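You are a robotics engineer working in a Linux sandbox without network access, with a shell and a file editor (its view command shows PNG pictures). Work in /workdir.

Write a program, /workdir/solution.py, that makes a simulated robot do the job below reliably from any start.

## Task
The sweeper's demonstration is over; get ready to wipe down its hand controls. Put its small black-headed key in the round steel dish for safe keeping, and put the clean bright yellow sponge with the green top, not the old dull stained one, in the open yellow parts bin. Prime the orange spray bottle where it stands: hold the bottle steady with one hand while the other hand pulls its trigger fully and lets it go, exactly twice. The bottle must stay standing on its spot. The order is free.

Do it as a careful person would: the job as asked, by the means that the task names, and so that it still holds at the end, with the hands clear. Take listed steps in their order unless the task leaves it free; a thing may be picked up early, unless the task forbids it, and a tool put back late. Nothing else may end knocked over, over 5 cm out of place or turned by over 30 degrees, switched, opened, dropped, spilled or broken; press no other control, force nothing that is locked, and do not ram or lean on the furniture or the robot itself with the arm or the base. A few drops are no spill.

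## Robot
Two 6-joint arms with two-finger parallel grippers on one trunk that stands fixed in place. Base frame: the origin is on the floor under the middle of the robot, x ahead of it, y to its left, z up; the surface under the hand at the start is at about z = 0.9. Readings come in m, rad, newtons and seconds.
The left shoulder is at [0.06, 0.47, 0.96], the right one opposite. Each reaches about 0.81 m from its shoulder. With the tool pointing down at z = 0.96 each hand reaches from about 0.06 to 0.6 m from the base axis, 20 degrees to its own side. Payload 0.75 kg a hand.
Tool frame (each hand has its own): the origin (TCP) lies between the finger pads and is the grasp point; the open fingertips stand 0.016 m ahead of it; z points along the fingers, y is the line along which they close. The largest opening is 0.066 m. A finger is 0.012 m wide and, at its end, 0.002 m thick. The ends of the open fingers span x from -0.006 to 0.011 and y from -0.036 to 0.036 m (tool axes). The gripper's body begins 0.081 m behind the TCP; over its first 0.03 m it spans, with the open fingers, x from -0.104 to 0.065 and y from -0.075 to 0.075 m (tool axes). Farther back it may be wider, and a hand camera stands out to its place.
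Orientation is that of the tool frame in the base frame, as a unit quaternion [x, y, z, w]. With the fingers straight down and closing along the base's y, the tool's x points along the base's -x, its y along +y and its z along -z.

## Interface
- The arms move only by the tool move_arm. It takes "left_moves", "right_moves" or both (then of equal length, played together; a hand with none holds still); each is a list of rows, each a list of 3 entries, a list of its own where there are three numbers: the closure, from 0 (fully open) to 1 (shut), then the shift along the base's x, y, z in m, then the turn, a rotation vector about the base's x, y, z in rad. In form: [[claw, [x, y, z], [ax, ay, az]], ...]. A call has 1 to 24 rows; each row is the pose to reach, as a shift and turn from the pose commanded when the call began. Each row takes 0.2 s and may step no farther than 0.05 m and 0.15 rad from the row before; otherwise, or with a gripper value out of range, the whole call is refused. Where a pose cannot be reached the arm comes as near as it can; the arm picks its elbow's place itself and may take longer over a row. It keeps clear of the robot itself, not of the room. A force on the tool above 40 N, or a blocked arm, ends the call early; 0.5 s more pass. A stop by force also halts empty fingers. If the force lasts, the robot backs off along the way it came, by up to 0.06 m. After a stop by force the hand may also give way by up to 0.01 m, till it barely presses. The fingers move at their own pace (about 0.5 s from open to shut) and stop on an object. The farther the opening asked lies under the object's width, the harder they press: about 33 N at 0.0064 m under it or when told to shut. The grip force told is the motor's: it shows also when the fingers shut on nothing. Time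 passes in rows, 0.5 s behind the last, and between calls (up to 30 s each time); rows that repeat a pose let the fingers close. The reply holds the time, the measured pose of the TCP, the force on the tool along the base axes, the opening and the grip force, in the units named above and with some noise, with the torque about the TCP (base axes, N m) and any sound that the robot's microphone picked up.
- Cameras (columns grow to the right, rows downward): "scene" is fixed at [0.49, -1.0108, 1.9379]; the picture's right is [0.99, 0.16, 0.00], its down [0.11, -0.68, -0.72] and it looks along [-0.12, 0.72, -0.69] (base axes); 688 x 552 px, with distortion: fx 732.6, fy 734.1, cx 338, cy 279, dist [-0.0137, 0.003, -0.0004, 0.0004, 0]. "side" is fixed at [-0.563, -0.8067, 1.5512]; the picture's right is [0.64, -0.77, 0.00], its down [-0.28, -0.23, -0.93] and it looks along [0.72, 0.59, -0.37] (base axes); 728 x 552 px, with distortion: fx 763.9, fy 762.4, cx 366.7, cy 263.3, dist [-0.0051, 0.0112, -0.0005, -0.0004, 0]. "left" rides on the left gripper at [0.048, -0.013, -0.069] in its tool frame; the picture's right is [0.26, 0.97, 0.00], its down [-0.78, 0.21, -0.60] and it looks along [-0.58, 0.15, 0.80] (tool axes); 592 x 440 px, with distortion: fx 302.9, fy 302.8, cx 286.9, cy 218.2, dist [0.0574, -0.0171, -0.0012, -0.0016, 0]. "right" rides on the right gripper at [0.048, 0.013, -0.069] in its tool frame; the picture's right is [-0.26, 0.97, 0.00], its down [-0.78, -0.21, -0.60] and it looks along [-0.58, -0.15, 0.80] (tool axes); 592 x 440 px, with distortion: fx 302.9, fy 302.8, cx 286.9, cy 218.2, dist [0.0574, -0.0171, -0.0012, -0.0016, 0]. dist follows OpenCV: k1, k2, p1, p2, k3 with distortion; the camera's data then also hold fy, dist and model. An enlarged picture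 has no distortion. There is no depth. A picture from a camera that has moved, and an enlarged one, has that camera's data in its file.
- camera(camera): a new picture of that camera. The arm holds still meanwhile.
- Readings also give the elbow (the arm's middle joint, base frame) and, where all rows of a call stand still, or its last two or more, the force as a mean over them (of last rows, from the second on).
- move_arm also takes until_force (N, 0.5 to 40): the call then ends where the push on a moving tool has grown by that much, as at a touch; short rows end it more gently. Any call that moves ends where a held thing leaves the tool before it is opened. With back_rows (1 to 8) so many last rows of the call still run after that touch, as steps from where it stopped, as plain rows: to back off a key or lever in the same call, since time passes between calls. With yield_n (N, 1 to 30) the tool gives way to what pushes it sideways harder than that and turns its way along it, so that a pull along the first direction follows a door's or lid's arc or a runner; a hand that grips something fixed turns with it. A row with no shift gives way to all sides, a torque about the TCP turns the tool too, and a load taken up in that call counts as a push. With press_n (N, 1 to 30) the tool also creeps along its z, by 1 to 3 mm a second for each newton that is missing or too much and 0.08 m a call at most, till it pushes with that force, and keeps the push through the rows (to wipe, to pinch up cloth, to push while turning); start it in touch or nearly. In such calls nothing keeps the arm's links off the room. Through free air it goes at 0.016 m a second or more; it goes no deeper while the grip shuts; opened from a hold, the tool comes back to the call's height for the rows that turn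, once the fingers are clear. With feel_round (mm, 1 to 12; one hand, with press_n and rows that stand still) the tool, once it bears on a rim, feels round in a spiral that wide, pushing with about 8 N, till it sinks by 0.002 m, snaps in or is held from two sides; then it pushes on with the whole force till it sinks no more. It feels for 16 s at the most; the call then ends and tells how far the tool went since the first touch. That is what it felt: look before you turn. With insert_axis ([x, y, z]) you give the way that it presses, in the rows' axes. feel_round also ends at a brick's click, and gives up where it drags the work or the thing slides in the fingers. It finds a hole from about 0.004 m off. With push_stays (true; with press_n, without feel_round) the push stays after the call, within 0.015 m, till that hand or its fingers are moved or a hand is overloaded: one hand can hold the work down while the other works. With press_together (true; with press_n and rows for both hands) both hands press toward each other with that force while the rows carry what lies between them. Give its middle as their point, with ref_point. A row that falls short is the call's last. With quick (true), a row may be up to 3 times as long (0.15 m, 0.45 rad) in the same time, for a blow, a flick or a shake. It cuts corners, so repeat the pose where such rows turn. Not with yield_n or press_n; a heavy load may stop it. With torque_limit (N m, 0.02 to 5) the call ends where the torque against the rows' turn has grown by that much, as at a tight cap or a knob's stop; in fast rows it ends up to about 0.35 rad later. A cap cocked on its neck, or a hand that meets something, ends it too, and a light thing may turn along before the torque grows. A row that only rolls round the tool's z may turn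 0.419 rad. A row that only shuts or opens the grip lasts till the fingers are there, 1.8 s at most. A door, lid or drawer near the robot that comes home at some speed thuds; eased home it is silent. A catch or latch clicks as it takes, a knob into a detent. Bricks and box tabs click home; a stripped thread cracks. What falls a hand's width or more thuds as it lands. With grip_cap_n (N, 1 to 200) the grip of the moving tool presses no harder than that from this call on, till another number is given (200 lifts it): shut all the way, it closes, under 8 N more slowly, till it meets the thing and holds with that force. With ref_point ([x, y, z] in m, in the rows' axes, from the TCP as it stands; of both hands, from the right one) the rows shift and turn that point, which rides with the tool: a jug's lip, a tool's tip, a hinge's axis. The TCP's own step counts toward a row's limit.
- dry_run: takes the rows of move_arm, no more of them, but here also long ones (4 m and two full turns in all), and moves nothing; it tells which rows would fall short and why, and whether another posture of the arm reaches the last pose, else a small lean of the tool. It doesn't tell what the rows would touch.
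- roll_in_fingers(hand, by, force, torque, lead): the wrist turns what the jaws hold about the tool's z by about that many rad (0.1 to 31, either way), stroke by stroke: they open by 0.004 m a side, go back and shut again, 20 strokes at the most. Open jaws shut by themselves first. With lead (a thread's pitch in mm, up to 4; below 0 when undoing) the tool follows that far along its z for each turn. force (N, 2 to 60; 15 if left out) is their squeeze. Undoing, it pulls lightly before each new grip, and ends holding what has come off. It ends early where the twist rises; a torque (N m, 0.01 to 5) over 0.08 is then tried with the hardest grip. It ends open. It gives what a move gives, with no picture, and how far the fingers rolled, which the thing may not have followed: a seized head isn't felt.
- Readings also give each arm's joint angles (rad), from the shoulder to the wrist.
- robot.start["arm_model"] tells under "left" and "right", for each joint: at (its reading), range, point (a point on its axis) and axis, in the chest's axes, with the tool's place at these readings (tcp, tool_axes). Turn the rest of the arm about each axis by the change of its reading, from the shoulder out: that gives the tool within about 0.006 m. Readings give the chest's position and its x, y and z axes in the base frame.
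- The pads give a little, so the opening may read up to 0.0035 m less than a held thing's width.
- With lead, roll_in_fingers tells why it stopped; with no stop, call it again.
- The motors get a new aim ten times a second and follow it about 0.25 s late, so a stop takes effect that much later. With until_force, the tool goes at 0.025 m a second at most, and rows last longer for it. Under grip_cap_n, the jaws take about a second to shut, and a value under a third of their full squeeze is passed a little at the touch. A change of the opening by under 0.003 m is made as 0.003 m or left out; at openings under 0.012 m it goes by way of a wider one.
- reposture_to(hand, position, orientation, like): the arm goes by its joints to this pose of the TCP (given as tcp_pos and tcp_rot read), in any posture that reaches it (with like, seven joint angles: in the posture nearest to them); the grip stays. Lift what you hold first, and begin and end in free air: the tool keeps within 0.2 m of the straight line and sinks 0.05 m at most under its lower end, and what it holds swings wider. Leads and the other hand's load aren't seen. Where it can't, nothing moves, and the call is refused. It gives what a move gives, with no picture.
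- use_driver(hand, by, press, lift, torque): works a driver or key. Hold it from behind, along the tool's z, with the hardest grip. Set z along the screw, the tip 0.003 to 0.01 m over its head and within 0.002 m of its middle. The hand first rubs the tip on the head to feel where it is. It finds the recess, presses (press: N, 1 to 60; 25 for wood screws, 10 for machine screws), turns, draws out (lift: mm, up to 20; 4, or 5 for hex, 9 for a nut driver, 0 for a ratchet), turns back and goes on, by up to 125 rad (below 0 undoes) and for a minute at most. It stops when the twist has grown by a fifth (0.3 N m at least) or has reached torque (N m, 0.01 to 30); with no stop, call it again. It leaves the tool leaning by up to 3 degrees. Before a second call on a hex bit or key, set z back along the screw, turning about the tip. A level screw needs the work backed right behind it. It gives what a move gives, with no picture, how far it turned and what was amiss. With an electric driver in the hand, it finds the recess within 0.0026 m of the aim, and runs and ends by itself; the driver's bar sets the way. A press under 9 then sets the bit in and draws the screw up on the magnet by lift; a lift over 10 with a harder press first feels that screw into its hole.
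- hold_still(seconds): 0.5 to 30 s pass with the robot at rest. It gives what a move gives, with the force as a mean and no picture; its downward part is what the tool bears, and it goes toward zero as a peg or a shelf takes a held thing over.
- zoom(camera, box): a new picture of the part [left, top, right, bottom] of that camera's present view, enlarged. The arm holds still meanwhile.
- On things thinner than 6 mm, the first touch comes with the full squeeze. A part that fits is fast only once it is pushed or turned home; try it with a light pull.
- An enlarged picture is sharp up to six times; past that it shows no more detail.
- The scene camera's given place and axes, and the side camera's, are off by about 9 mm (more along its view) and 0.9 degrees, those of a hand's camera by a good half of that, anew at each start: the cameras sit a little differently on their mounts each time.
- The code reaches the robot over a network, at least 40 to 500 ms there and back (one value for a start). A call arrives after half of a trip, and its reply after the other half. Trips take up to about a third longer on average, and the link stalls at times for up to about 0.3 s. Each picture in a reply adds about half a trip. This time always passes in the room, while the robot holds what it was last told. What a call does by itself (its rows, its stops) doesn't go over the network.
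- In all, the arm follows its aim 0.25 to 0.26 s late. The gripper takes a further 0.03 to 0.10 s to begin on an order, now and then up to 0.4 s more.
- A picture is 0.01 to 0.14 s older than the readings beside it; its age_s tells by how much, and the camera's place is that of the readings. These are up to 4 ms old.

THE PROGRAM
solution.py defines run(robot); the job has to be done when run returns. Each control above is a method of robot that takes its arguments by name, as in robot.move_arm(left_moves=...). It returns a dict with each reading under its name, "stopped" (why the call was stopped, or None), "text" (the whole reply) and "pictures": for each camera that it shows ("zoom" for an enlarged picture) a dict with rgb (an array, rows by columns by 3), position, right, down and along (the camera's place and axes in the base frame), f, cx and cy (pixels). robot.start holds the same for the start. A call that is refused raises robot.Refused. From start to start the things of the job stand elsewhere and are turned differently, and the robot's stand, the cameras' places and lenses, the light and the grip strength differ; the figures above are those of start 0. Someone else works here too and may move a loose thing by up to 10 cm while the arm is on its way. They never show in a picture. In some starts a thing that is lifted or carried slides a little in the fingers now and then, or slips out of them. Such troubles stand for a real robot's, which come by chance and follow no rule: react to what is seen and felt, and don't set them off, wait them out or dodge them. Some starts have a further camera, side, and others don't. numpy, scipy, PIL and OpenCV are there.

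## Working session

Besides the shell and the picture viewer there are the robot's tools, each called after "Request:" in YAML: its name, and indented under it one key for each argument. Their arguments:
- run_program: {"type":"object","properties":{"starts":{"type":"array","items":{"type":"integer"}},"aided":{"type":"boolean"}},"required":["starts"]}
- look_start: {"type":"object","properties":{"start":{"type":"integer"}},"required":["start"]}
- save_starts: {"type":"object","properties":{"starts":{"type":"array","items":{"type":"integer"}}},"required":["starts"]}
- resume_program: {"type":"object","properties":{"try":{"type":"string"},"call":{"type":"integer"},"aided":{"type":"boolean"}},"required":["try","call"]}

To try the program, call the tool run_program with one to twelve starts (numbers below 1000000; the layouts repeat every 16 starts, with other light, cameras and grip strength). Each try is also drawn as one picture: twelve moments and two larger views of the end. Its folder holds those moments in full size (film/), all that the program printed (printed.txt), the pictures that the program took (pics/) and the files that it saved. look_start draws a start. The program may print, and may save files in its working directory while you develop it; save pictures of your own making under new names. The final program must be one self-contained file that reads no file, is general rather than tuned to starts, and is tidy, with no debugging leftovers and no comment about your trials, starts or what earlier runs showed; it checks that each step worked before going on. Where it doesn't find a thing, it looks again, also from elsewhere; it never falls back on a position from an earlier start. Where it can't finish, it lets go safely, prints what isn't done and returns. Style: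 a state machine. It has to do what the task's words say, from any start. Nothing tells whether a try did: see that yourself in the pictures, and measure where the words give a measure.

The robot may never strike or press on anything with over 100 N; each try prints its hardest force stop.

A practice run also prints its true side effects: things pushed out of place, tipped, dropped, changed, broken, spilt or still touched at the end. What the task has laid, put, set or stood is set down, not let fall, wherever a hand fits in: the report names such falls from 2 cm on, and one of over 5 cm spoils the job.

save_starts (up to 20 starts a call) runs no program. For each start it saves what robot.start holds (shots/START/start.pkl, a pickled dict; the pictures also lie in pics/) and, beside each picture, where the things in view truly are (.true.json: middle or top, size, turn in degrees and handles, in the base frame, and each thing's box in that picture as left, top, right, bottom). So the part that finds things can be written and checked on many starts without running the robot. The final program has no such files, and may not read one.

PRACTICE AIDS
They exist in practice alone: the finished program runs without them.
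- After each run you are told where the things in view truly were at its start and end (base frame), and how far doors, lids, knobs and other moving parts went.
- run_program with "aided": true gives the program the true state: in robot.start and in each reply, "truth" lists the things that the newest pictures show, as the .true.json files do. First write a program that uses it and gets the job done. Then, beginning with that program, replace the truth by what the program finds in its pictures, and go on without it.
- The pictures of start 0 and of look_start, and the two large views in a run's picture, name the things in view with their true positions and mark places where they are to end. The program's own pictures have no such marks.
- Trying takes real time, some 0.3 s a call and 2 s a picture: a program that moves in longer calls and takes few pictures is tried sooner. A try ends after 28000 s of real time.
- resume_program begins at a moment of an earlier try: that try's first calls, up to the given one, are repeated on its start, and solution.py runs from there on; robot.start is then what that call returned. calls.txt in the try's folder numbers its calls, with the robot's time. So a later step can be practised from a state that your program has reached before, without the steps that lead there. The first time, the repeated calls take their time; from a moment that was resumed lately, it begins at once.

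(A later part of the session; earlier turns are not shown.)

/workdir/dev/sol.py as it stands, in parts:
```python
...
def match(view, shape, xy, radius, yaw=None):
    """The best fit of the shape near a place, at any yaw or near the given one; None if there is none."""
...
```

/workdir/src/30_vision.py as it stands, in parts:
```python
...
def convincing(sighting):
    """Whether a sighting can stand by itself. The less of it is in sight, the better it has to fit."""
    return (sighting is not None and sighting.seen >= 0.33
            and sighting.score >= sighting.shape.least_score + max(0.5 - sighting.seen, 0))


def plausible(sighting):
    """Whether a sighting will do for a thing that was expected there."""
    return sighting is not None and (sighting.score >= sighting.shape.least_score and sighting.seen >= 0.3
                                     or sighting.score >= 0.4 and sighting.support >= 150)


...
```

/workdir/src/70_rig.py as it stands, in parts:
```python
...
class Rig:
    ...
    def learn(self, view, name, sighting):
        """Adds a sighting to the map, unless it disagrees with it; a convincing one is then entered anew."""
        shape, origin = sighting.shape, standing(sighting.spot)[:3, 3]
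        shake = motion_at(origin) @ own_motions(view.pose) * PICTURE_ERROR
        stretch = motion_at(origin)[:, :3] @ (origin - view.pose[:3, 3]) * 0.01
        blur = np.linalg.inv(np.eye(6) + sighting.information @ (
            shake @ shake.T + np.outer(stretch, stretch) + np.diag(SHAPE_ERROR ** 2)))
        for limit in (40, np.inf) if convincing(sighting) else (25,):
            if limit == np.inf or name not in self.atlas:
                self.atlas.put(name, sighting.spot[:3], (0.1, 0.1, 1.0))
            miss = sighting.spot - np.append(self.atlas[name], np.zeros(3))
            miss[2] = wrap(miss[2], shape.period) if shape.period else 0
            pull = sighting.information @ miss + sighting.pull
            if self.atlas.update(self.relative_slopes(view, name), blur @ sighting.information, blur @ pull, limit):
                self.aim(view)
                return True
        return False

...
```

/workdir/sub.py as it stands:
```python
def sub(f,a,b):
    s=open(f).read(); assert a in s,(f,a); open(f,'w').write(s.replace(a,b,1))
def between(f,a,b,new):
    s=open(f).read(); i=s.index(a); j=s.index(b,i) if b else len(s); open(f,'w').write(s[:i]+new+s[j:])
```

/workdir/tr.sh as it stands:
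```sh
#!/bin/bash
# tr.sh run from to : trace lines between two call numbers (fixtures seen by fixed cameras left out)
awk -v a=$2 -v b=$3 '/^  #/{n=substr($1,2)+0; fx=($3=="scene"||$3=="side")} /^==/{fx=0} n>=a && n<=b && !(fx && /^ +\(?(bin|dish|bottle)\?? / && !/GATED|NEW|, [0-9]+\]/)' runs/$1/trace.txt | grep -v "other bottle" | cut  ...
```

```bash
cd /workdir && cat src/60_hand.py src/20_robot.py
```

```text
# ---------------------------------------------------------------- moving the hands

SAG = np.array([0.0, 0.5, 0.1, 0.0, 0.0, 0.0])      # in dead bands
ARM_ERROR = np.array([1.2 * DEG] * 3 + [2.8 * DEG] * 3 + [4 * MM] * 3)
ARM_DRIFT = np.array([0.2 * DEG] * 3 + [0.35 * DEG] * 3 + [3.5 * MM] * 3)
LIFT = -np.eye(6)[1]
LEG = 18                # rows to a call
ROUTE_MARGIN = 0.035
CLUTTER_HEIGHT = 0.03
FINGER_ALLOWANCE = 0.006


class Setback(Exception):
    """A step did not work out."""


class Slip(Setback):
    """A move ended early because the robot felt something leave the fingers."""


class NoRoom(Setback):
    """None of the poses that would do is clear and in reach."""


class OutOfSight(Setback):
    """No camera shows a thing where it should be."""


def crowding(clearance, margin):
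    """The cost of less clearance than is wished for."""
    return 4 * np.maximum(1 - clearance / margin, 0) ** 2


class Hand:
    """One arm. It is steered by where it is believed to be, not by where it is read to be."""

    def __init__(self, side, rig):
        self.side, self.rig, self.atlas = side, rig, rig.atlas
        self.atlas.put(side, np.zeros(9), ARM_ERROR)
        self.reading = self.width = self.squeeze = None
        self.opening = FULL_OPENING         # as last ordered
        self.play = np.zeros(6)             # where each joint's order lies in its dead band, from -0.5 to 0.5
        self.load = []                      # what it holds, as a solid in the tool frame
        self.note(rig.robot.start)
        self.given_mount = inverse(forward(side, self.reading)[0]) @ camera_frame(rig.robot.start['pictures'][side])
        self.mount_fix = np.eye(4)          # from that frame of its camera in the tool frame to the true one

    def note(self, reply):
        reading = np.delete(reply[f'{self.side}_joint angles'], 2) * JOINT_SIGNS[self.side]
        if self.reading is not None:
            self.atlas.loosen(self.side, ARM_DRIFT * np.sqrt(np.linalg.norm(reading - self.reading)))
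        self.reading = reading
        self.width, self.squeeze = reply[f'{self.side}_gripper_width'], reply[f'{self.side}_grip_force']

    @property
    def joints(self):
        return self.reading + self.atlas[self.side][:6]

    @property
    def pose(self):
        return self.frames(self.joints)[0]

    def frames(self, joints):
        return [shifted(pose, self.atlas[self.side][6:]) for pose in forward(self.side, joints)]

    def joints_for(self, pose):
        return solve(self.side, shifted(pose, -self.atlas[self.side][6:]))

    def bearing(self, point):
        return np.arctan2(*(point - SHOULDER[self.side])[1::-1])

    def above(self, pose, height):
        """The pose lifted by the shoulder alone, which is in reach whenever the pose is."""
        radius = np.linalg.norm((pose[..., :3, 3] - SHOULDER[self.side])[..., :2], axis=-1, keepdims=True)
        return self.frames(self.joints_for(pose) + LIFT * height / radius)[0]

    def descent(self, pose, height):
        """The stages of coming down to the pose from that height, close enough together not to miss a rim."""
        return [self.above(pose, h) for h in np.linspace(height, 0, int(height / 0.015) + 2)]

    def slopes(self):
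        return np.hstack([joint_motions(self.side, self.joints), np.eye(6)[:, :3]])

    def correction(self):
        """Turns the given frame of a picture from this hand into the believed one."""
        return self.pose @ self.mount_fix @ inverse(forward(self.side, self.reading)[0])

    def solid(self):
        tool, forearm = self.frames(self.joints)
        return posed(tool, fingers(self.width) + HAND_BODY + self.load) + posed(forearm, FOREARM_BODY)

    # Planning

    def clearance(self, joints, opening=FULL_OPENING, touching=(), floor=-1.0):
        """How far the arm stays from the things and from the other arm at each of these joint positions.

        The fingers and their load may touch the things named, and come down to the floor, a height over the table.
        """
        tool, forearm = self.frames(joints)
        body = np.concatenate([carry(tool, HAND_SKIN), carry(forearm, FOREARM_SKIN)], 1)
        tips = carry(tool, np.vstack([finger_skin(opening)] + [skin([part], 0.01) for part in self.load]))
        return np.minimum.reduce([self.rig.distance(body, self), body[..., 2].min(1) - TABLE_Z - CLUTTER_HEIGHT,
                                  self.rig.distance(tips, self, touching) + FINGER_ALLOWANCE,
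                                  tips[..., 2].min(1) - TABLE_Z - floor])

    def wrist_turn(self, poses):
        """The cost of turning the wrist from here to each pose."""
        return 0.1 * abs(self.joints_for(poses) - self.joints)[..., 3:].sum(-1)

    def ranked(self, stages, costs, margin, count=1, **conditions):
        """The best candidates as (cost, index); each stage holds a tool pose for every candidate."""
        joints = self.joints_for(np.array(stages))
        costs = costs + awkwardness(joints).max(0)
        feasible = (spare(joints).min(0) > 0.02) & (np.ptp(joints, axis=0).max(-1) < 1.5) & np.isfinite(costs)
        order = [index for index in np.argsort(costs) if feasible[index]]
        found = []
        for first in range(0, len(order), 30):
            chunk = order[first:first + 30]
            if len(found) >= count and costs[chunk[0]] > found[count - 1][0]:
                break
            clear = np.min([self.clearance(stage[chunk], **conditions) for stage in joints], 0)
            found += [(costs[k] + crowding(c, margin), k) for k, c in zip(chunk, clear) if c > margin / 4]
            found.sort()
        return found[:count]

    def choose(self, stages, costs, margin, **conditions):
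        for _, index in self.ranked(stages, costs, margin, **conditions):
            return index
        raise NoRoom(f'the {self.side} hand finds no room to work')

    def paced(self, waypoints):
        """Joint positions from here through the waypoints, a row apart."""
        path = [self.joints]
        for goal in waypoints:
            if abs(goal - path[-1]).max() > 0:
                poses = self.frames(np.linspace(path[-1], goal, 11))[0]
                shift = np.linalg.norm(np.diff(poses[:, :3, 3], axis=0), axis=1).max()
                swing = np.linalg.norm(turn_vector(poses[1:, :3, :3] @ inverse(poses[:-1])[:, :3, :3]), axis=1).max()
                rows = int(max(10 * shift / 0.03, 10 * swing / 0.11, abs(goal - path[-1]).max() / 0.12)) + 1
                path.extend(np.linspace(path[-1], goal, rows + 1)[1:])

    def escapes(self, joints):
        """Joint positions by way of which to leave these ones or come to them, as (cost, joints)."""
        ways = [(lift, joints + lift * LIFT) for lift in (0, 0.07, 0.15, 0.28, 0.5)]
        ways += [(0.4, joints + 0.1 * LIFT + swing * np.eye(6)[0]) for swing in (-0.15, 0.15)]
        back = self.joints_for(backed(self.frames(joints)[0], 0.05))
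        return ways + [(0.3, back)] * bool(spare(back) > 0 and abs(back - joints).max() < 0.6)

    def route(self, goal):
        """The shortest of several routes to the joint positions that keeps clear of everything."""
        ends = itertools.product(self.escapes(self.joints), self.escapes(goal), ([], [REST]))
        routes = [(out + 1.2 * back + 2 * len(via), [first, *via, last, goal]) for (out, first), (back, last), via in ends]
        least_lack, best = 0.012, None
        for _, waypoints in sorted(routes, key=lambda route: route[0]):
            path = self.paced(waypoints)
            clear = self.clearance(path, self.width, floor=0.02)
            tcp = self.frames(path)[0][:, :3, 3]
            near_ends = np.minimum(*[clear[k] + 0.25 * np.linalg.norm(tcp - tcp[k], axis=1) for k in (0, -1)])
            lack = (np.minimum(near_ends - 2 * MM, ROUTE_MARGIN) - clear).max()
            if lack < least_lack:
                least_lack, best = lack, path
            if lack <= 0:
                break
        if best is None:
            raise Setback(f'the {self.side} hand has no clear route')
        return best[1:]

    def line(self, poses, pace):
        """The joint positions along straight lines through the poses, a pace apart."""
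        steps = [self.pose]
        for pose in poses:
            start, way = steps[-1], gap(steps[-1], pose)
            rows = int(max(np.linalg.norm(way[:3]) / pace, np.linalg.norm(way[3:]) / (6 * pace))) + 1
            steps += [moved(start, way * k / rows) for k in range(1, rows + 1)]
        path = self.joints_for(np.array(steps))
        if spare(path).min() < -0.2 or abs(np.diff(path, axis=0)).max() > 1:
            raise Setback(f'the {self.side} hand cannot reach its goal')
        return path[1:]

    # Moving

    def follow(self, path, opening=None):
        """Passes through the joint positions, a row for each, changing the opening evenly on the way."""
        path = np.array(path) - self.atlas[self.side][:6]
        openings = np.linspace(self.opening, self.opening if opening is None else opening, len(path) + 1)[1:]
        for first in range(0, len(path), LEG):
            self.send(path[first:first + LEG], openings[first:first + LEG])

    def dead_band(self, joints):
        """How far each joint's order may change before the joint follows; the shoulder's grows with its load."""
        weight_at = backed(forward(self.side, joints)[0], 0.12)[:3, 3] - SHOULDER[self.side]
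        return np.array([0.005, 0.083 * np.linalg.norm(weight_at[:2]), 0.017, 0.005, 0.005, 0.005])

    def order_for(self, joints, play):
        return joints + (play - SAG) * self.dead_band(joints)

    def send(self, path, openings):
        """One call. Each order leads its joint by half the dead band, in the way that the joint is to turn."""
        play, anchor, driven, rows = self.play, self.reading, np.zeros(6, bool), []
        order = self.order_for(self.reading, play)
        start = forward(self.side, order)[0]
        for joints, opening in zip(path, openings):
            moving = abs(joints - anchor) > 0.0012
            play = np.where(moving, np.sign(joints - anchor) / 2, play)
            anchor, driven, goal = np.where(moving, joints, anchor), driven | moving, self.order_for(joints, play)
            step = gap(forward(self.side, order)[0], forward(self.side, goal)[0])
            count = int(max(np.linalg.norm(step[:3]) / 0.047, np.linalg.norm(step[3:]) / 0.14)) + 1
            for order in np.linspace(order, goal, count + 1)[1:]:
                change = gap(start, forward(self.side, order)[0])
                rows.append([closure(opening), change[:3].tolist(), change[3:].tolist()])
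        self.opening = openings[-1]
        self.play_rows(rows[:24])
        creep = (self.reading - path[-1]) / self.dead_band(self.reading)
        self.play = np.where(driven, play, np.clip(play - creep, -0.5, 0.5))

    def play_rows(self, rows, **options):
        stopped = self.rig.call('move_arm', **{f'{self.side}_moves': rows}, **options)['stopped']
        if stopped:
            self.play = SAG
            raise (Slip if 'left the tool' in stopped else Setback)(f'the {self.side} hand was {stopped}')

    def go(self, joints):
        """Takes a clear route to the joint positions, and checks after each leg that nothing has been moved."""
        path = self.route(joints)
        for leg in np.array_split(path, len(path) // LEG + 1) if len(path) else ():
            self.follow(leg)
            self.rig.glance()

    def travel(self, pose):
        self.go(self.joints_for(pose))

    def rest(self):
        if abs(self.joints - REST).max() > 0.2:
            self.go(REST)

    def slide(self, *poses, pace=0.012, opening=None):
        self.follow(self.line(poses, pace), opening)

    def settle(self, pose, tolerance=2 * MM, pace=0.012, tries=5):
        """Slides to the pose and corrects what the soft joints leave over."""
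        for _ in range(tries):
            miss = gap(np.eye(4), inverse(self.pose) @ pose)
            aside = np.linalg.norm(miss[:2])
            if aside > 7 * MM or abs(miss[2]) > 2 * tolerance or np.linalg.norm(miss[3:]) > 3 * DEG:
                self.slide(pose, pace=pace)
            elif aside > tolerance:
                self.nudge(miss)
            else:
                break

    def nudge(self, miss):
        """A small step in the tool's axes, by the waist and the wrist alone, which have the least friction."""
        free, weights = [0, 3, 4, 5], np.array([1, 1, 0.3, 0.03, 0.03, 0.03])
        slopes = np.array([gap(np.eye(4), inverse(self.pose) @ self.frames(self.joints + MM * step)[0]) / MM
                           for step in np.eye(6)[free]])
        joints = self.joints
        joints[free] += np.linalg.lstsq((slopes * weights).T, miss * weights, rcond=None)[0]
        self.follow([joints])

    def descend(self, pose, tolerance=1.2 * MM):
        """Slides down to the pose, and again if the joints' friction holds the hand above it."""
        for _ in range(3):
            if self.pose[2, 3] > pose[2, 3] + tolerance:
                self.slide(shifted(pose, -1.5 * MM * UP), pace=0.004)

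    def sink(self):
        """Lowers the hand straight down, as far as there is room."""
        poses = shifted(self.pose, -np.arange(0, 0.4, 0.004)[:, None] * UP)
        joints = self.joints_for(poses)
        free = (self.clearance(joints, self.width, floor=0.0) > 0) & (spare(joints) > 0)
        self.slide(poses[np.cumprod(free[1:]).sum()])

    def rise(self, height, pace=0.02):
        if height > 0:
            goal = self.joints_for(self.above(self.pose, height))
            self.follow(np.linspace(self.joints, goal, int(height / pace) + 2)[1:])

    def grip(self, opening, force=200):
        """Opens or shuts the fingers where the hand stands, with that force at the most."""
        self.opening = opening
        for _ in range(3):
            with suppress(Slip):
                return self.play_rows([[closure(opening), [0, 0, 0], [0, 0, 0]]] * 2, grip_cap_n=force)


def closure(opening):
    return float(np.clip(1 - opening / FULL_OPENING, 0, 1))


# ---------------------------------------------------------------- the arms: kinematics and shape

SHOULDER = {'left': np.array([0.06, 0.47, 0.96]), 'right': np.array([0.06, -0.47, 0.96])}
JOINT_SIGNS = {'left': np.array([-1, 1, 1, -1, 1, -1]), 'right': np.ones(6)}
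UPPER_ARM = np.array([0.05955, 0.0, 0.3])
FOREARM = 0.3
WRIST_TO_TCP = 0.1997
TOOL_AXES = np.array([[0.0, 0, 1], [0, 1, 0], [-1, 0, 0]])
JOINT_LOW = np.array([-2.0, -1.6, 0.4, -2.5, 0.13, -2.95])
JOINT_HIGH = np.array([2.0, 1.18, 2.9, 2.5, 2.15, 2.95])
REST = np.array([0.0, -0.45, 1.45, 0.0, 1.75, 0.0])
FULL_OPENING = 0.066
FINGERTIP, FINGER_TAPER = np.array([0.0025, 0.0, 0.016]), 15 * DEG


def tool_turn(azimuth, dip, roll=0.0):
    """The fingers point along the azimuth, dipped below level; with no roll they close level."""
    return about(2, azimuth) @ about(1, dip) @ about(0, roll) @ TOOL_AXES


def forward(side, joints):
    """The frames of the tool and of the forearm."""
    waist, shoulder, elbow, roll, pitch, spin = np.moveaxis(joints, -1, 0)
    elbow_at = SHOULDER[side] + about(2, waist) @ about(1, shoulder) @ UPPER_ARM
    forearm = about(2, waist) @ about(1, shoulder + elbow - np.pi / 2)
    tool = forearm @ about(0, roll) @ about(1, pitch) @ about(0, spin) @ TOOL_AXES
    tcp = elbow_at + FOREARM * forearm[..., 0] + WRIST_TO_TCP * tool[..., 2]
    return frame(tool, tcp), frame(forearm, elbow_at)


def joint_motions(side, joints):
    """How each joint moves the tool, as columns of a shift and a turn about the origin."""
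    tool, forearm = forward(side, joints)
    wrist, across, along = backed(tool, WRIST_TO_TCP)[:3, 3], forearm[:3, 1], forearm[:3, 0]
    axes = [UP, across, across, along, turn(joints[3] * along) @ across, tool[:3, 2]]
    return turns_about([SHOULDER[side], SHOULDER[side], forearm[:3, 3], wrist, wrist, wrist], axes)


def solve(side, tool):
    """The joints (elbow up, wrist bent forward) for tool poses; out of reach, the elbow comes out straight."""
    wrist = tool[..., :3, 3] - WRIST_TO_TCP * tool[..., :3, 2] - SHOULDER[side]
    reach, upper = np.linalg.norm(wrist, axis=-1), np.linalg.norm(UPPER_ARM)
    rise = np.arcsin(wrist[..., 2] / reach)
    at_shoulder = np.arccos(np.clip((upper ** 2 + reach ** 2 - FOREARM ** 2) / (2 * upper * reach), -1, 1))
    at_wrist = np.arccos(np.clip((FOREARM ** 2 + reach ** 2 - upper ** 2) / (2 * FOREARM * reach), -1, 1))
    waist = np.arctan2(wrist[..., 1], wrist[..., 0])
    shoulder = np.pi / 2 - rise - at_shoulder - np.arctan2(UPPER_ARM[0], UPPER_ARM[2])
    forearm = about(2, waist) @ about(1, at_wrist - rise)
    m = np.swapaxes(forearm, -1, -2) @ tool[..., :3, :3] @ TOOL_AXES.T
    return np.stack([waist, shoulder, at_wrist - rise + np.pi / 2 - shoulder,
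                     np.arctan2(m[..., 1, 0], -m[..., 2, 0]), np.arccos(np.clip(m[..., 0, 0], -1, 1)),
                     np.arctan2(m[..., 0, 1], m[..., 0, 2])], -1)


def spare(joints):
    """The radians left to the nearest joint limit."""
    return np.minimum(joints - JOINT_LOW, JOINT_HIGH - joints).min(-1)


def awkwardness(joints):
    """The cost of a posture. With the elbow near straight, the joints' friction passes for a great force;
    with the wrist near straight, small moves take wide turns."""
    return (4 * np.maximum(0.25 - spare(joints), 0) + 40 * np.maximum(1.08 - joints[..., 2], 0) ** 3
            + 4 * np.maximum(0.5 - joints[..., 4], 0) + 0.04 * abs(joints - REST)[..., 3:].sum(-1))


def tip_at(turns, x, y, z):
    """Tool poses with these turns and the middle between the fingertips at these places."""
    return frame(turns, np.stack(np.broadcast_arrays(x, y, z), -1) - turns @ FINGERTIP)


FINGER_END = np.vstack([box((-2.4, 7.3), (0.3, 2), [16]), box((-15.2, 15.2), (3.7, 17.9), [-21.6])])
FINGER_MIDDLE = np.vstack([FINGER_END[4:], box((-27, 24), (6, 32), [-53])])
FINGER_ROOT = np.vstack([FINGER_MIDDLE[4:], box((-22, 22), (1, 33), [-62]), box((-20, 20), (1, 30), [-80])])
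HAND_BODY = [box((-24, 24), (-75, 75), (-106, -79)),
             box((-30, 30), (-32, 32), (-140, -106)),
             slab([(-61, -110), (-98, -92), (-108, -118), (-72, -138)], 22),
             box((-62, -30), (-14, 14), (-138, -116)),
             slab([(24, -90), (44, -80), (54, -68), (67, -81), (55, -95), (24, -98)], 24),
             drum(36, -220, -140)]
FOREARM_BODY = [box((0, 300), (-30, 30), (-25, 35))]


def fingers(opening, sections=(FINGER_END, FINGER_MIDDLE, FINGER_ROOT)):
    return [(part + [0, opening / 2, 0]) * [1, side, 1] for side in (1, -1) for part in sections]


def finger_skin(opening):
    points = FINGER_SKIN + [0, opening / 2, 0]
    return np.vstack([points, points * [1, -1, 1]])


FINGER_SKIN = skin([FINGER_END, FINGER_MIDDLE, FINGER_ROOT], 8 * MM)
HAND_SKIN = np.vstack([skin(HAND_BODY[:-1], 8 * MM), skin(HAND_BODY[-1:], 20 * MM)])
FOREARM_SKIN = skin(FOREARM_BODY, 30 * MM)
ARM_FIELDS = (Field(HAND_BODY + fingers(0.04), 4 * MM), Field(FOREARM_BODY, 8 * MM))
```

```bash
cd /workdir && cat dev/harness.py && cat dev/rerun.py && ls runs | tail -30 && head -40 runs/035_start0/trace.txt
```

```text
# ================= development harness
import pickle, time, traceback
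_trace = open('trace.txt', 'w', buffering=1)
def _t(*a): print(*a, file=_trace)
class _Rec:
    def __init__(s, robot):
        s.r, s.start, s.Refused, s.log, s.n, s.clock, s.fmax, s.last = robot, robot.start, robot.Refused, [], 0, 0, 0, robot.start
    def __getattr__(s, n):
        def f(**k):
            r = getattr(s.r, n)(**k); s.n += 1; s.clock = r.get('clock', s.clock); s.last = r
            s.log.append((n, k, {a: b for a, b in r.items() if a != 'pictures'}))
            if n == 'move_arm':
                side = 'left' if 'left_moves' in k else 'right'; F = np.linalg.norm(r[side + '_force']); s.fmax = max(s.fmax, F)
                extra = [l for l in r['text'].split('\n') if any(w in l for w in ('sound', 'short', 'heard', 'near', 'clear'))]
                _t('  #%d %s %d rows tcp %s w %.1f g %.0f F %.0f q %s %s %s' % (s.n, side[0], len(k[side + '_moves']), np.round(r[side + '_tcp_pos'], 3), r[side + '_gripper_width'] * 1000, r[side + '_grip_force'], F, np.round(np.delete(r[side + '_joint angles'], 2) * JOINT_SIGNS[side], 2), ' | '.join(extra), (r['stopped'] or '')[:90]))
            else:
                _t('  #%d %s %s' % (s.n, n, k.get('camera', '')), *[(t['centre'], t.get('yaw'), t.get('tilt')) for t in r.get('truth', []) if t['name'] == 'sponge'])
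            return r
        return f
_step, _learn, _study, _refit, _settle, _ranked, _mount = Job.step, Rig.learn, Rig.study, Rig.refit, Hand.settle, Hand.ranked, fit_mount
def step(self, state):
    r = self.rig.robot; _t('== %s %s at call %d, %.0f s' % (state.name, type(self.chore).__name__, r.n, r.clock))
    nxt = _step(self, state)
    if nxt is State.RECOVER: _t('!! setback')
    return nxt
def learn(self, view, name, g):
    d = g.spot - np.append(self.atlas[name], [0, 0, 0]) if name in self.atlas else g.spot * 0
    new = name not in self.atlas; _draw(view, g, (0, 255, 255)); ok = _learn(self, view, name, g)
    _t('     %s%s %.2f %.2f %.0f [%.1f %.1f %.1f|%.1f %.1f %.1f] at %.3f %.3f %.0f %s' % (name, ' NEW' * new, g.score, g.seen, g.support, *(d[[0, 1, 3]] * 1000), *(wrap(d[[4, 5, 2]]) / DEG), *g.spot[:2], wrap(g.spot[2]) / DEG, 'chi %s' % _chi[:] + ('' if ok else ' GATED'))); _chi.clear()
    return ok
_chi = []; _update = Atlas.update
def update(self, slopes, information, pull, limit=np.inf):
    w = np.linalg.inv(np.eye(6) + information @ self.doubt(slopes)) @ pull
    _chi.append(int(w @ np.linalg.lstsq(information, pull, rcond=1e-7)[0])); return _update(self, slopes, information, pull, limit)
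Atlas.update = update
_holding, _match = SpongeErrand.check_hold, match
def holding(self):
    global match
    def m(view, *a):
        g = _match(view, *a)
        if g: _draw(view, g, (0, 255, 255)); cv2.imwrite('fit_%03d_held.jpg' % self.rig.robot.n, view.dbg[..., ::-1])
        _t('     held fit', g and '%.2f %.2f %.0f' % (g.score, g.seen, g.support), g and (g.spot / [MM, MM, DEG, MM, DEG, DEG]).round()); return g
    match = m
    try: ok = _holding(self)
    finally: match = _match
    _t('     held', ok, 'centre in tool', (carry(inverse(self.hold), np.array([[0, 0, .016]]))[0] * 1000).round(1)); return ok
SpongeErrand.check_hold = holding
_clings = SpongeErrand.clings
def clings(self):
    c = _clings(self); _t('     clings', c); return c
SpongeErrand.clings = clings
def _inside(cls):
    f = cls.lies_inside
    def g(self, view):
        c = f(self, view); _t('     inside', c); return c
    cls.lies_inside = g
_inside(KeyErrand); _inside(SpongeErrand)
def _draw(view, g, col):
    if not hasattr(view, 'dbg'):
        view.dbg = np.clip(view.rgb, 0, 255).astype(np.uint8); view.dbg[view.blocked > 0, 2] |= 64
    for p in view.project(outline(view, *g.shape.at(g.spot), 3)[0]): cv2.circle(view.dbg, tuple(int(x) for x in np.clip(np.rint(p), -999, 9999)), 1, col, -1)
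def refit(self, view, name):
    g, s = _refit(self, view, name)
    if s >= 0.1 and not plausible(g):
        _t('     (%s? %s in sight %.2f)' % (name, g and '%.2f %.2f %.0f' % (g.score, g.seen, g.support), s))
        if g: _draw(view, g, (255, 0, 255))
    return g, s
def study(self, view, wanted=()):
    n = self.robot.n; seen = _study(self, view, wanted)
    cv2.imwrite('fit_%03d_%s.jpg' % (n, view.camera), getattr(view, 'dbg', view.rgb.clip(0, 255).astype(np.uint8))[..., ::-1]); return seen
def settle(self, pose, *a, **k):
    _settle(self, pose, *a, **k); _t('     settle miss (tool)', (self.pose[:3, :3].T @ gap(self.pose, pose)[:3] * 1000).round(1))
def ranked(self, stages, costs, margin, count=1, **c):
    t = time.time(); f = _ranked(self, stages, costs, margin, count, **c)
    if f:
        q = self.joints_for(np.array(stages)[:, f[0][1]])
        _t('     plan %s cost %.2f own %.2f clear %s q %s %.1fs' % (self.side, f[0][0], costs[f[0][1]], (self.clearance(q, **c) * 1000).round(), q[0].round(2), time.time() - t))
    else: _t('     plan none')
    return f
def fit_mount(*a):
    m, s = _mount(*a); _t('     mount support %.2f' % s); return m, s
Job.step, Rig.learn, Rig.study, Rig.refit, Hand.settle, Hand.ranked = step, learn, study, refit, settle, ranked
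def run(robot):
    r = _Rec(robot); job = Job(r); pickle.dump({k: v for k, v in robot.start.items() if k != 'pictures'}, open('start.pkl', 'wb'))
    if ONLY: job.chores = [job.chores[k] for k in ONLY]; Job.PATIENCE = 4
    try: job.run()
    finally:
        print('max force %.0f' % r.fmax, 'heard', [(i + 1, l[2]['heard']) for i, l in enumerate(r.log) if 'heard' in l[2]]); pickle.dump(r.log, open('log.pkl', 'wb'))

PROBE = False
_pull = Priming.pull
def pull(self):
    if PROBE and self.pulls == 0:
        h = self.puller; self.follow_trigger(0.5); out = []
        for cap in (8, 11, 14, 17, 20, 200):
            h.grip(0.0, cap); h.grip(0.0, cap); c = self.rig.call('camera', camera=h.side)
            out.append('%.1f/%.0f/%s' % (h.width * 1000, h.squeeze, [t['now'] for t in c['truth'] if t['name'] == 'degreaser spray trigger']))
        P = self.straddle; print('az %.0f dip %.0f' % (np.arctan2(P[1, 2], P[0, 2]) / DEG, -np.arcsin(P[2, 2]) / DEG), *out); self.rig.take_clicks(); self.pulls = 1
    else: _pull(self)
Priming.pull = pull
"""replays a try's replies into its own program (or the current one) up to a call"""
import json,glob,pickle,os,sys,types,numpy as np
from PIL import Image
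class Stop(BaseException): pass
def pic(f):
    d=json.load(open(f[:-3]+'json')); d['rgb']=np.array(Image.open(f).convert('RGB')); return d
class Replay:
    Refused=KeyError
    def __init__(s,run,stop):
        D=f'/workdir/runs/{run}'; s.log=pickle.load(open(D+'/log.pkl','rb')); s.stop=stop; s.n=0
        fs=sorted(glob.glob(D+'/pics/*.png')); first=[f for f in fs if os.path.basename(f)[:3]=='000']
        s.files=[f for f in fs if f not in first]
        s.start=dict(s.log[0][2]); s.start['left_gripper_width']=0.066
        if os.path.exists(D+'/start.pkl'): s.start=pickle.load(open(D+'/start.pkl','rb'))
        order=['scene','side','left','right']; used={l[1].get('camera') for l in s.log}|{'scene'}
        s.start['pictures']={c:pic(f'{D}/pics/000_{c}.png') for c in order if os.path.exists(f'{D}/fit_000_{c}.jpg') or c in('left','right')}
    def __getattr__(s,name):
        def f(**k):
            if s.n>=s.stop: raise Stop
            n,kk,r=s.log[s.n]; s.n+=1; r=dict(r)
            assert n==name and kk.get('camera')==k.get('camera'),(s.n,n,name,k.get('camera'))
            if n in('camera','zoom'):
                fn=s.files.pop(0); r['pictures']={fn[:-4].split('_')[-1]:pic(fn)}; s.picture=list(r['pictures'].values())[0]
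            return r
        return f
def rerun(run,stop,own=True):
    src=open(f'/workdir/runs/{run}/solution.py' if own else '/workdir/dev/sol.py').read().split('# ================= development')[0]
    m=types.ModuleType('m'); sys.modules['m']=m; exec(compile(src,'sol','exec'),m.__dict__)
    r=Replay(run,stop); job=m.Job(r)
    try: job.run()
    except Stop: pass
    return m,job,r
032_start41
032_start42
032_start43
032_start44
033_start45
033_start46
033_start50
033_start51
033_start53
033_start56
033_start59
033_start60
034_start48
034_start49
034_start51
034_start52
034_start54
034_start55
034_start57
034_start58
034_start60
034_start61
034_start62
034_start63
035_start0
035_start11
035_start14
035_start3
035_start5
035_start9
== SURVEY NoneType at call 0, 0 s
     bottle NEW 0.88 1.00 319 [0.0 0.0 -0.0|0.0 0.0 0.0] at 0.581 0.006 116 chi [0]
     bin NEW 0.94 0.92 804 [0.0 -0.0 -0.0|0.0 0.0 0.0] at 0.406 -0.349 64 chi [0]
     other bottle NEW 0.66 0.58 145 [0.0 -0.0 -0.0|0.0 0.0 0.0] at 0.623 -0.514 21 chi [0]
     sponge NEW 0.97 0.76 170 [0.0 -0.0 -0.0|0.0 0.0 0.0] at 0.355 -0.099 167 chi [0]
     bin 0.86 0.67 518 [15.2 -2.0 6.3|0.2 -0.2 -179.6] at 0.422 -0.350 -116 chi [0]
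     sponge 0.99 1.00 215 [3.7 4.6 0.1|0.1 0.1 0.5] at 0.364 -0.096 168 chi [0]
     other bottle 0.47 1.00 173 [7.8 4.5 -0.0|0.1 0.0 -1.3] at 0.636 -0.510 18 chi [0]
     bottle 0.76 0.89 271 [0.1 2.9 2.1|0.1 0.0 0.4] at 0.589 0.014 117 chi [0]
     dish NEW 0.92 0.97 154 [0.0 0.0 0.0|0.0 0.0 0.0] at 0.379 0.266 0 chi [0]
== CALIBRATE NoneType at call 0, 0 s
  #1 l 2 rows tcp [0.3   0.47  1.158] w 30.0 g 0 F 2 q [-0.   -0.34  1.59  0.    1.9  -0.  ]  
  #2 camera left ([0.35, -0.114, 0.916], None, None)
  #3 l 2 rows tcp [0.3   0.47  1.158] w 66.0 g 0 F 6 q [-0.   -0.34  1.59  0.    1.9  -0.  ]  
  #4 camera left ([0.35, -0.114, 0.916], None, None)
     mount support 1.00
     (dish? 0.88 0.22 127 in sight 0.25)
  #5 r 2 rows tcp [ 0.3   -0.47   1.158] w 30.0 g 0 F 2 q [ 0.   -0.34  1.58 -0.    1.9  -0.  ]  
  #6 camera right ([0.35, -0.114, 0.916], None, None)
  #7 r 2 rows tcp [ 0.3   -0.47   1.158] w 66.0 g 0 F 2 q [ 0.   -0.34  1.58 -0.    1.9  -0.  ]  
  #8 camera right ([0.35, -0.114, 0.916], None, None)
     mount support 1.00
     bin 0.89 0.74 1085 [-4.4 -22.0 -2.8|-1.8 0.9 -179.6] at 0.407 -0.374 -116 chi [1]
     other bottle 0.68 0.85 270 [7.6 0.0 2.8|-0.1 -0.3 -1.7] at 0.637 -0.519 17 chi [1]
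== CHOOSE NoneType at call 8, 7 s
== FIND KeyErrand at call 8, 7 s
     plan left cost 0.33 own 0.28 clear [50.] q [-0.99 -0.21  1.71  0.52  1.58  0.66] 0.0s
  #9 l 17 rows tcp [0.311 0.271 1.114] w 66.0 g 0 F 6 q [-0.98 -0.21  1.71  0.51  1.58  0.67]  
  #10 camera scene ([0.35, -0.114, 0.916], None, None)
     other bottle 0.68 0.57 147 [-2.1 -0.9 -0.2|-0.0 -0.0 1.1] at 0.628 -0.519 18 chi [0]
     bin 0.93 0.94 797 [1.8 1.9 -0.2|-0.0 0.0 -0.1] at 0.411 -0.353 64 chi [0]
     bottle 0.87 1.00 301 [0.2 -0.4 -0.2|0.0 -0.0 -0.2] at 0.586 0.007 116 chi [0]
     sponge 0.97 0.75 166 [-0.3 0.2 -0.6|-0.0 -0.0 -0.0] at 0.358 -0.105 167 chi [0]
     dish 0.74 1.00 129 [0.6 -7.2 1.5|0.2 0.1 -1.1] at 0.378 0.254 0 chi [0]
  #11 camera left ([0.35, -0.114, 0.916], None, None)
     dish 0.92 0.83 427 [-23.4 -3.2 0.4|-0.1 1.1 -1.6] at 0.353 0.253 -0 chi [1]
     bottle 0.77 0.58 245 [-11.8 5.0 -5.5|0.9 0.3 3.7] at 0.569 0.012 120 chi [3]
     sponge 0.95 0.82 254 [2.2 -4.2 -5.3|0.7 0.0 0.2] at 0.357 -0.113 168 chi [1]
     bin 0.97 0.17 170 [-1.0 -2.7 0.1|-0.0 -0.0 -0.8] at 0.406 -0.361 63 chi [0]
  #12 camera left ([0.35, -0.114, 0.916], None, None)
```

```bash
cd /workdir && cat > dev/weak.py <<'EOF'
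import re,glob,sys,numpy as np
least={'other bottle':0.45,'dish':0.5}
rows=[]
for f in sorted(glob.glob('/workdir/runs/03[2-9]_*/trace.txt')+glob.glob('/workdir/runs/04*_*/trace.txt')):
    cam=None
    for l in open(f):
        m=re.match(r'  #(\d+) (camera|zoom) (\w+)',l)
        if m: cam=m.group(3); n=int(m.group(1))
        m=re.match(r'     ([a-z ]+?) (\d\.\d\d) (\d\.\d\d) (\d+) \[(.*?)\|(.*?)\] at .* chi \[(-?\d+)(.*)',l)
        if m:
            name=m.group(1); sc,seen,sup=float(m.group(2)),float(m.group(3)),float(m.group(4))
            d=np.array(m.group(5).split(),float); chi=int(m.group(7))
            conv=seen>=0.33 and sc>=least.get(name,0.6)+max(0.5-seen,0)
            rows.append((f.split('/')[-2],n if cam else 0,cam,name,sc,seen,sup,np.linalg.norm(d),chi,conv,'GATED' in l))
w=[r for r in rows if not r[9]]
print(len(rows),len(w))
chi=np.array([r[8] for r in w]); print('weak chi hist',np.histogram(chi,[0,1,2,3,4,6,8,10,12,16,20,25,40,1e9])[0])
chi=np.array([r[8] for r in rows if r[9]]); print('conv chi hist',np.histogram(chi,[0,1,2,3,4,6,8,10,12,16,20,25,40,1e9])[0])
for r in w:
    if r[8]>=6: print(*['%.2f'%x if isinstance(x,float) else x for x in r])
EOF
python3 dev/weak.py
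```

```text
9272 705
weak chi hist [576  76  22  10   4   0   1   0   1   1   1   2  11]
conv chi hist [7544  699  123   48   48   26   12    5    4    6    3    9   40]
032_start40 115 right bin 0.88 0.19 285.00 14.10 9 False False
032_start42 34 side bin 0.84 0.32 231.00 21.02 65 False True
032_start44 0 None bin 0.47 0.78 360.00 61.60 61 False True
033_start51 69 scene bin 0.51 0.64 330.00 30.66 78 False True
033_start59 68 right bin 0.50 0.31 300.00 33.17 90 False True
033_start59 89 right bin 0.67 0.02 195.00 28.60 13 False False
033_start59 93 right bin 0.89 0.12 270.00 44.03 18 False False
033_start59 95 scene bin 0.62 0.46 165.00 45.22 28 False True
034_start60 62 right bottle 0.63 0.46 390.00 2.81 6343 False True
034_start60 64 right bottle 0.64 0.07 240.00 17.53 35 False True
035_start0 165 right bin 0.44 0.14 260.00 39.07 22 False False
035_start0 229 left bottle 0.72 0.21 340.00 57.55 167 False True
035_start11 83 left bottle 0.44 0.04 245.00 50.93 41 False True
035_start11 262 left bottle 0.80 0.23 360.00 58.38 207 False True
035_start14 222 right bottle 0.94 0.13 560.00 56.25 197 False True
035_start14 225 right bottle 0.96 0.24 565.00 55.57 145 False True
035_start3 244 right bottle 0.59 0.38 380.00 57.97 336 False True
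```

```bash
cd /workdir && cat >> dev/weak.py <<'EOF'
print('--- low score and small share')
for r in w:
    if r[4]<0.6 and r[5]<0.33: print(*['%.2f'%x if isinstance(x,float) else x for x in r])
EOF
python3 dev/weak.py | sed -n '/^---/,$p' | head -90; ./tr.sh 035_start0 160 175 200
```

```text
--- low score and small share
032_start39 21 left bin 0.54 0.30 154.00 11.67 3 False False
032_start40 33 left bottle 0.52 0.17 150.00 5.36 2 False False
032_start40 84 right bin 0.48 0.15 215.00 17.39 5 False False
032_start42 8 right bin 0.55 0.16 170.00 42.31 2 False False
032_start42 75 right bottle 0.51 0.11 235.00 0.62 0 False False
032_start44 83 right bin 0.51 0.09 150.00 13.36 2 False False
033_start56 59 right bin 0.41 0.02 345.00 2.45 1 False False
033_start59 68 right bin 0.50 0.31 300.00 33.17 90 False True
034_start57 23 left bottle 0.48 0.04 170.00 6.69 3 False False
034_start62 27 left bottle 0.56 0.06 190.00 1.32 0 False False
035_start0 165 right bin 0.44 0.14 260.00 39.07 22 False False
035_start11 83 left bottle 0.44 0.04 245.00 50.93 41 False True
  #160 r 12 rows tcp [ 0.382 -0.286  1.105] w 16.0 g 10 F 10 q [ 0.53 -0.3   1.83 -0.03  1.07 -0.2 ]  
  #161 camera scene ([0.393, -0.292, 1.084], None, None)
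  #162 r 12 rows tcp [ 0.389 -0.389  1.09 ] w 16.0 g 10 F 15 q [ 0.34 -0.26  1.78 -0.17  1.32  0.81]  
  #163 camera scene ([0.389, -0.395, 1.064], None, None)
  #164 camera right ([0.389, -0.395, 1.064], None, None)
     held fit 0.46 0.43 335 [-3.  5.  2. -6.  4.  3.]
     held None centre in tool [ 3.8  0.1 17.3]
  #165 camera right ([0.389, -0.395, 1.064], None, None)
     bin 0.44 0.14 260 [-5.3 -28.5 26.2|0.1 -1.4 -178.1] at 0.398 -0.388 -114 chi [22]
  #166 camera scene ([0.389, -0.395, 1.064], None, None)
!! setback
== RECOVER SpongeErrand at call 166, 206 s
== CARRY SpongeErrand at call 166, 206 s
  #167 camera scene ([0.389, -0.395, 1.064], None, None)
     plan right cost 1.89 own 0.45 clear [10. 16. 21.] q [ 0.35  0.16  1.75 -0.3   1.55  0.94] 3.0s
  #168 r 17 rows tcp [ 0.368 -0.428  1.106] w 16.0 g 10 F 12 q [ 0.36 -0.25  1.73 -0.35  1.55  0.92]  
  #169 camera scene ([0.364, -0.439, 1.08], None, None)
  #170 camera right ([0.364, -0.439, 1.08], None, None)
     held fit 0.47 0.45 310 [-1. -3.  1. -2.  1. -0.]
     held None centre in tool [ 4.9 -1.3 20.7]
  #171 camera right ([0.364, -0.439, 1.08], None, None)
  #172 camera scene ([0.364, -0.439, 1.08], None, None)
== SET_DOWN SpongeErrand at call 172, 217 s
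  #173 r 7 rows tcp [ 0.395 -0.422  1.015] w 16.0 g 10 F 14 q [ 0.35  0.03  1.73 -0.35  1.55  0.92]  
     settle miss (tool) [-1.  -0.4 -2.2]
  #174 r 8 rows tcp [ 0.403 -0.42   0.971] w 15.2 g 11 F 16 q [ 0.34  0.18  1.71 -0.35  1.56  0.92]  
  #175 r 2 rows tcp [ 0.404 -0.42   0.971] w 66.0 g 0 F 7 q [ 0.34  0.18  1.71 -0.35  1.56  0.92]  
```

View /workdir/runs/035_start0/fit_165_right.jpg

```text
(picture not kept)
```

```bash
cd /workdir && python3 - <<'EOF'
from sub import *
sub('src/30_vision.py','''    return sighting is not None and (sighting.score >= sighting.shape.least_score and sighting.seen >= 0.3
                                     or sighting.score >= 0.4 and sighting.support >= 150)''','''    return sighting is not None and (sighting.score >= sighting.shape.least_score and sighting.seen >= 0.3
                                     or sighting.score >= 0.4 + max(0.35 - sighting.seen, 0) and sighting.support >= 150)''')
sub('src/70_rig.py','if convincing(sighting) else (25,):','if convincing(sighting) else (8,):')
EOF
grep -n "MAKE_ROOM" runs/035_start*/trace.txt; awk '/== MAKE_ROOM/{p=1} p{print; n++} n>45{exit}' runs/035_start0/trace.txt | cut -c1-210 | grep -v "^     [a-z(].*chi"; cat dev/exp_paths.py
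```

```text
runs/035_start0/trace.txt:298:== MAKE_ROOM SpongeErrand at call 87, 94 s
runs/035_start11/trace.txt:253:== MAKE_ROOM KeyErrand at call 78, 77 s
runs/035_start11/trace.txt:350:== MAKE_ROOM SpongeErrand at call 115, 119 s
runs/035_start14/trace.txt:304:== MAKE_ROOM SpongeErrand at call 97, 118 s
runs/035_start3/trace.txt:355:== MAKE_ROOM SpongeErrand at call 118, 120 s
runs/035_start5/trace.txt:315:== MAKE_ROOM SpongeErrand at call 99, 116 s
runs/035_start9/trace.txt:239:== MAKE_ROOM SpongeErrand at call 82, 102 s
== MAKE_ROOM SpongeErrand at call 87, 94 s
  #88 camera right ([0.35, -0.114, 0.916], None, None)
     plan right cost 1.23 own 1.18 clear [50. 50. 50. 50. 50. 50. 46. 42. 41.] q [ 0.99  0.16  1.58 -0.    1.4   0.69] 0.1s
  #89 r 2 rows tcp [ 0.324 -0.129  1.077] w 36.0 g 0 F 20 q [ 0.93  0.26  1.18 -0.04  1.7   0.54]  
  #90 r 4 rows tcp [ 0.286 -0.133  0.998] w 36.0 g 0 F 18 q [ 1.    0.16  1.57 -0.03  1.4   0.68]  
  #91 camera scene ([0.35, -0.114, 0.916], None, None)
  #92 camera right ([0.35, -0.114, 0.916], None, None)
  #93 r 2 rows tcp [ 0.285 -0.134  0.997] w 14.0 g 0 F 16 q [ 1.    0.16  1.58 -0.03  1.39  0.68]  
  #94 r 7 rows tcp [ 0.284 -0.13   0.965] w 14.0 g 0 F 8 q [ 1.    0.19  1.64 -0.04  1.3   0.69]  
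  #95 r 6 rows tcp [ 0.284 -0.132  0.93 ] w 14.0 g 0 F 7 q [ 1.    0.22  1.72 -0.03  1.2   0.68]  
     settle miss (tool) [-0.3  0.8  0. ]
  #96 r 5 rows tcp [ 0.284 -0.132  0.912] w 14.0 g 0 F 8 q [ 1.    0.25  1.76 -0.03  1.13  0.68]  
  #97 r 18 rows tcp [ 0.285 -0.131  0.91 ] w 14.4 g 2 F 7 q [ 0.99  0.28  1.71 -0.02  1.19  0.67]  stopped in row 5 (right hand): the force on the tool passed its limit at 40 N (the reading
!! setback
== RECOVER SpongeErrand at call 97, 108 s
  #98 r 2 rows tcp [ 0.278 -0.124  0.91 ] w 64.8 g 0 F 14 q [1.01 0.28 1.71 0.   1.18 0.68]  
  #99 r 7 rows tcp [ 0.282 -0.138  1.051] w 65.6 g 0 F 8 q [ 0.99 -0.07  1.71 -0.01  1.19  0.66]  
== CHOOSE SpongeErrand at call 99, 112 s
== FIND SpongeErrand at call 99, 112 s
     plan right cost 0.36 own 0.31 clear [50.] q [ 0.47 -0.37  1.43 -0.03  1.91  0.67] 0.0s
  #100 r 10 rows tcp [ 0.287 -0.364  1.213] w 65.6 g 0 F 10 q [ 0.49 -0.35  1.41 -0.08  1.9   0.67]  
  #101 camera scene ([0.35, -0.114, 0.916], None, None)
  #102 camera right ([0.35, -0.114, 0.916], None, None)
  #103 camera right ([0.35, -0.114, 0.916], None, None)
     inside False
  #104 camera scene ([0.35, -0.114, 0.916], None, None)
     plan right cost 0.18 own 0.15 clear [50.] q [ 0.92  0.24  1.2  -0.    1.7   0.55] 0.0s
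  #105 r 11 rows tcp [ 0.322 -0.134  1.073] w 65.6 g 0 F 20 q [ 0.92  0.24  1.22 -0.03  1.69  0.54]  
  #106 camera scene ([0.35, -0.114, 0.916], None, None)

_plan_grasp, _carry_over, _stand_by = SpongeErrand.plan_grasp, Errand.carry_over, Priming.stand_by
def plan_grasp(self):
    return _plan_grasp(self) and self.rakes > 0
def carry_over(self):
    if not getattr(self, 'forced', False):
        self.forced = True; _carry_over(self); print('forced put back'); raise NoRoom('forced')
    _carry_over(self)
def stand_by(self, hand, pose):
    _stand_by(self, hand, pose)
    if hand is self.holder and not getattr(self, 'forced', False):
        self.forced = True; A = self.rig.atlas; away = (A['bottle'][:2] - hand.pose[:2, 3]); away /= np.linalg.norm(away)
        A.mean[np.flatnonzero(A.owners == 'bottle')[:2]] += -0.03 * away + 0.05 * np.array([-away[1], away[0]]); print('forced bottle shift')
SpongeErrand.plan_grasp, Errand.carry_over, Priming.stand_by = plan_grasp, carry_over, stand_by
Job.PATIENCE = 7
```

```bash
cd /workdir && grep -n "0.35 - sighting.seen" src/30_vision.py; grep -n "else (8,)" src/70_rig.py; grep -n "WORK_ZONE\|TABLE_Z =" src/10_geometry.py src/[2-9]*.py | head; ls runs/035_start0 | grep -v fit_; ls runs/035_start0/fit_09*
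```

```text
365:                                     or sighting.score >= 0.4 + max(0.35 - sighting.seen, 0) and sighting.support >= 150)
80:        for limit in (40, np.inf) if convincing(sighting) else (8,):
src/10_geometry.py:25:TABLE_Z = 0.9
src/10_geometry.py:26:WORK_ZONE = ((0.2, 0.8), (-0.65, 0.65))
src/30_vision.py:369:    return all(low - margin < value < high + margin for value, (low, high) in zip(place, WORK_ZONE))
calls.txt
film
film.png
log.pkl
pics
printed.txt
solution.py
start.pkl
trace.txt
runs/035_start0/fit_091_scene.jpg
runs/035_start0/fit_092_right.jpg
```

View /workdir/runs/035_start0/fit_092_right.jpg

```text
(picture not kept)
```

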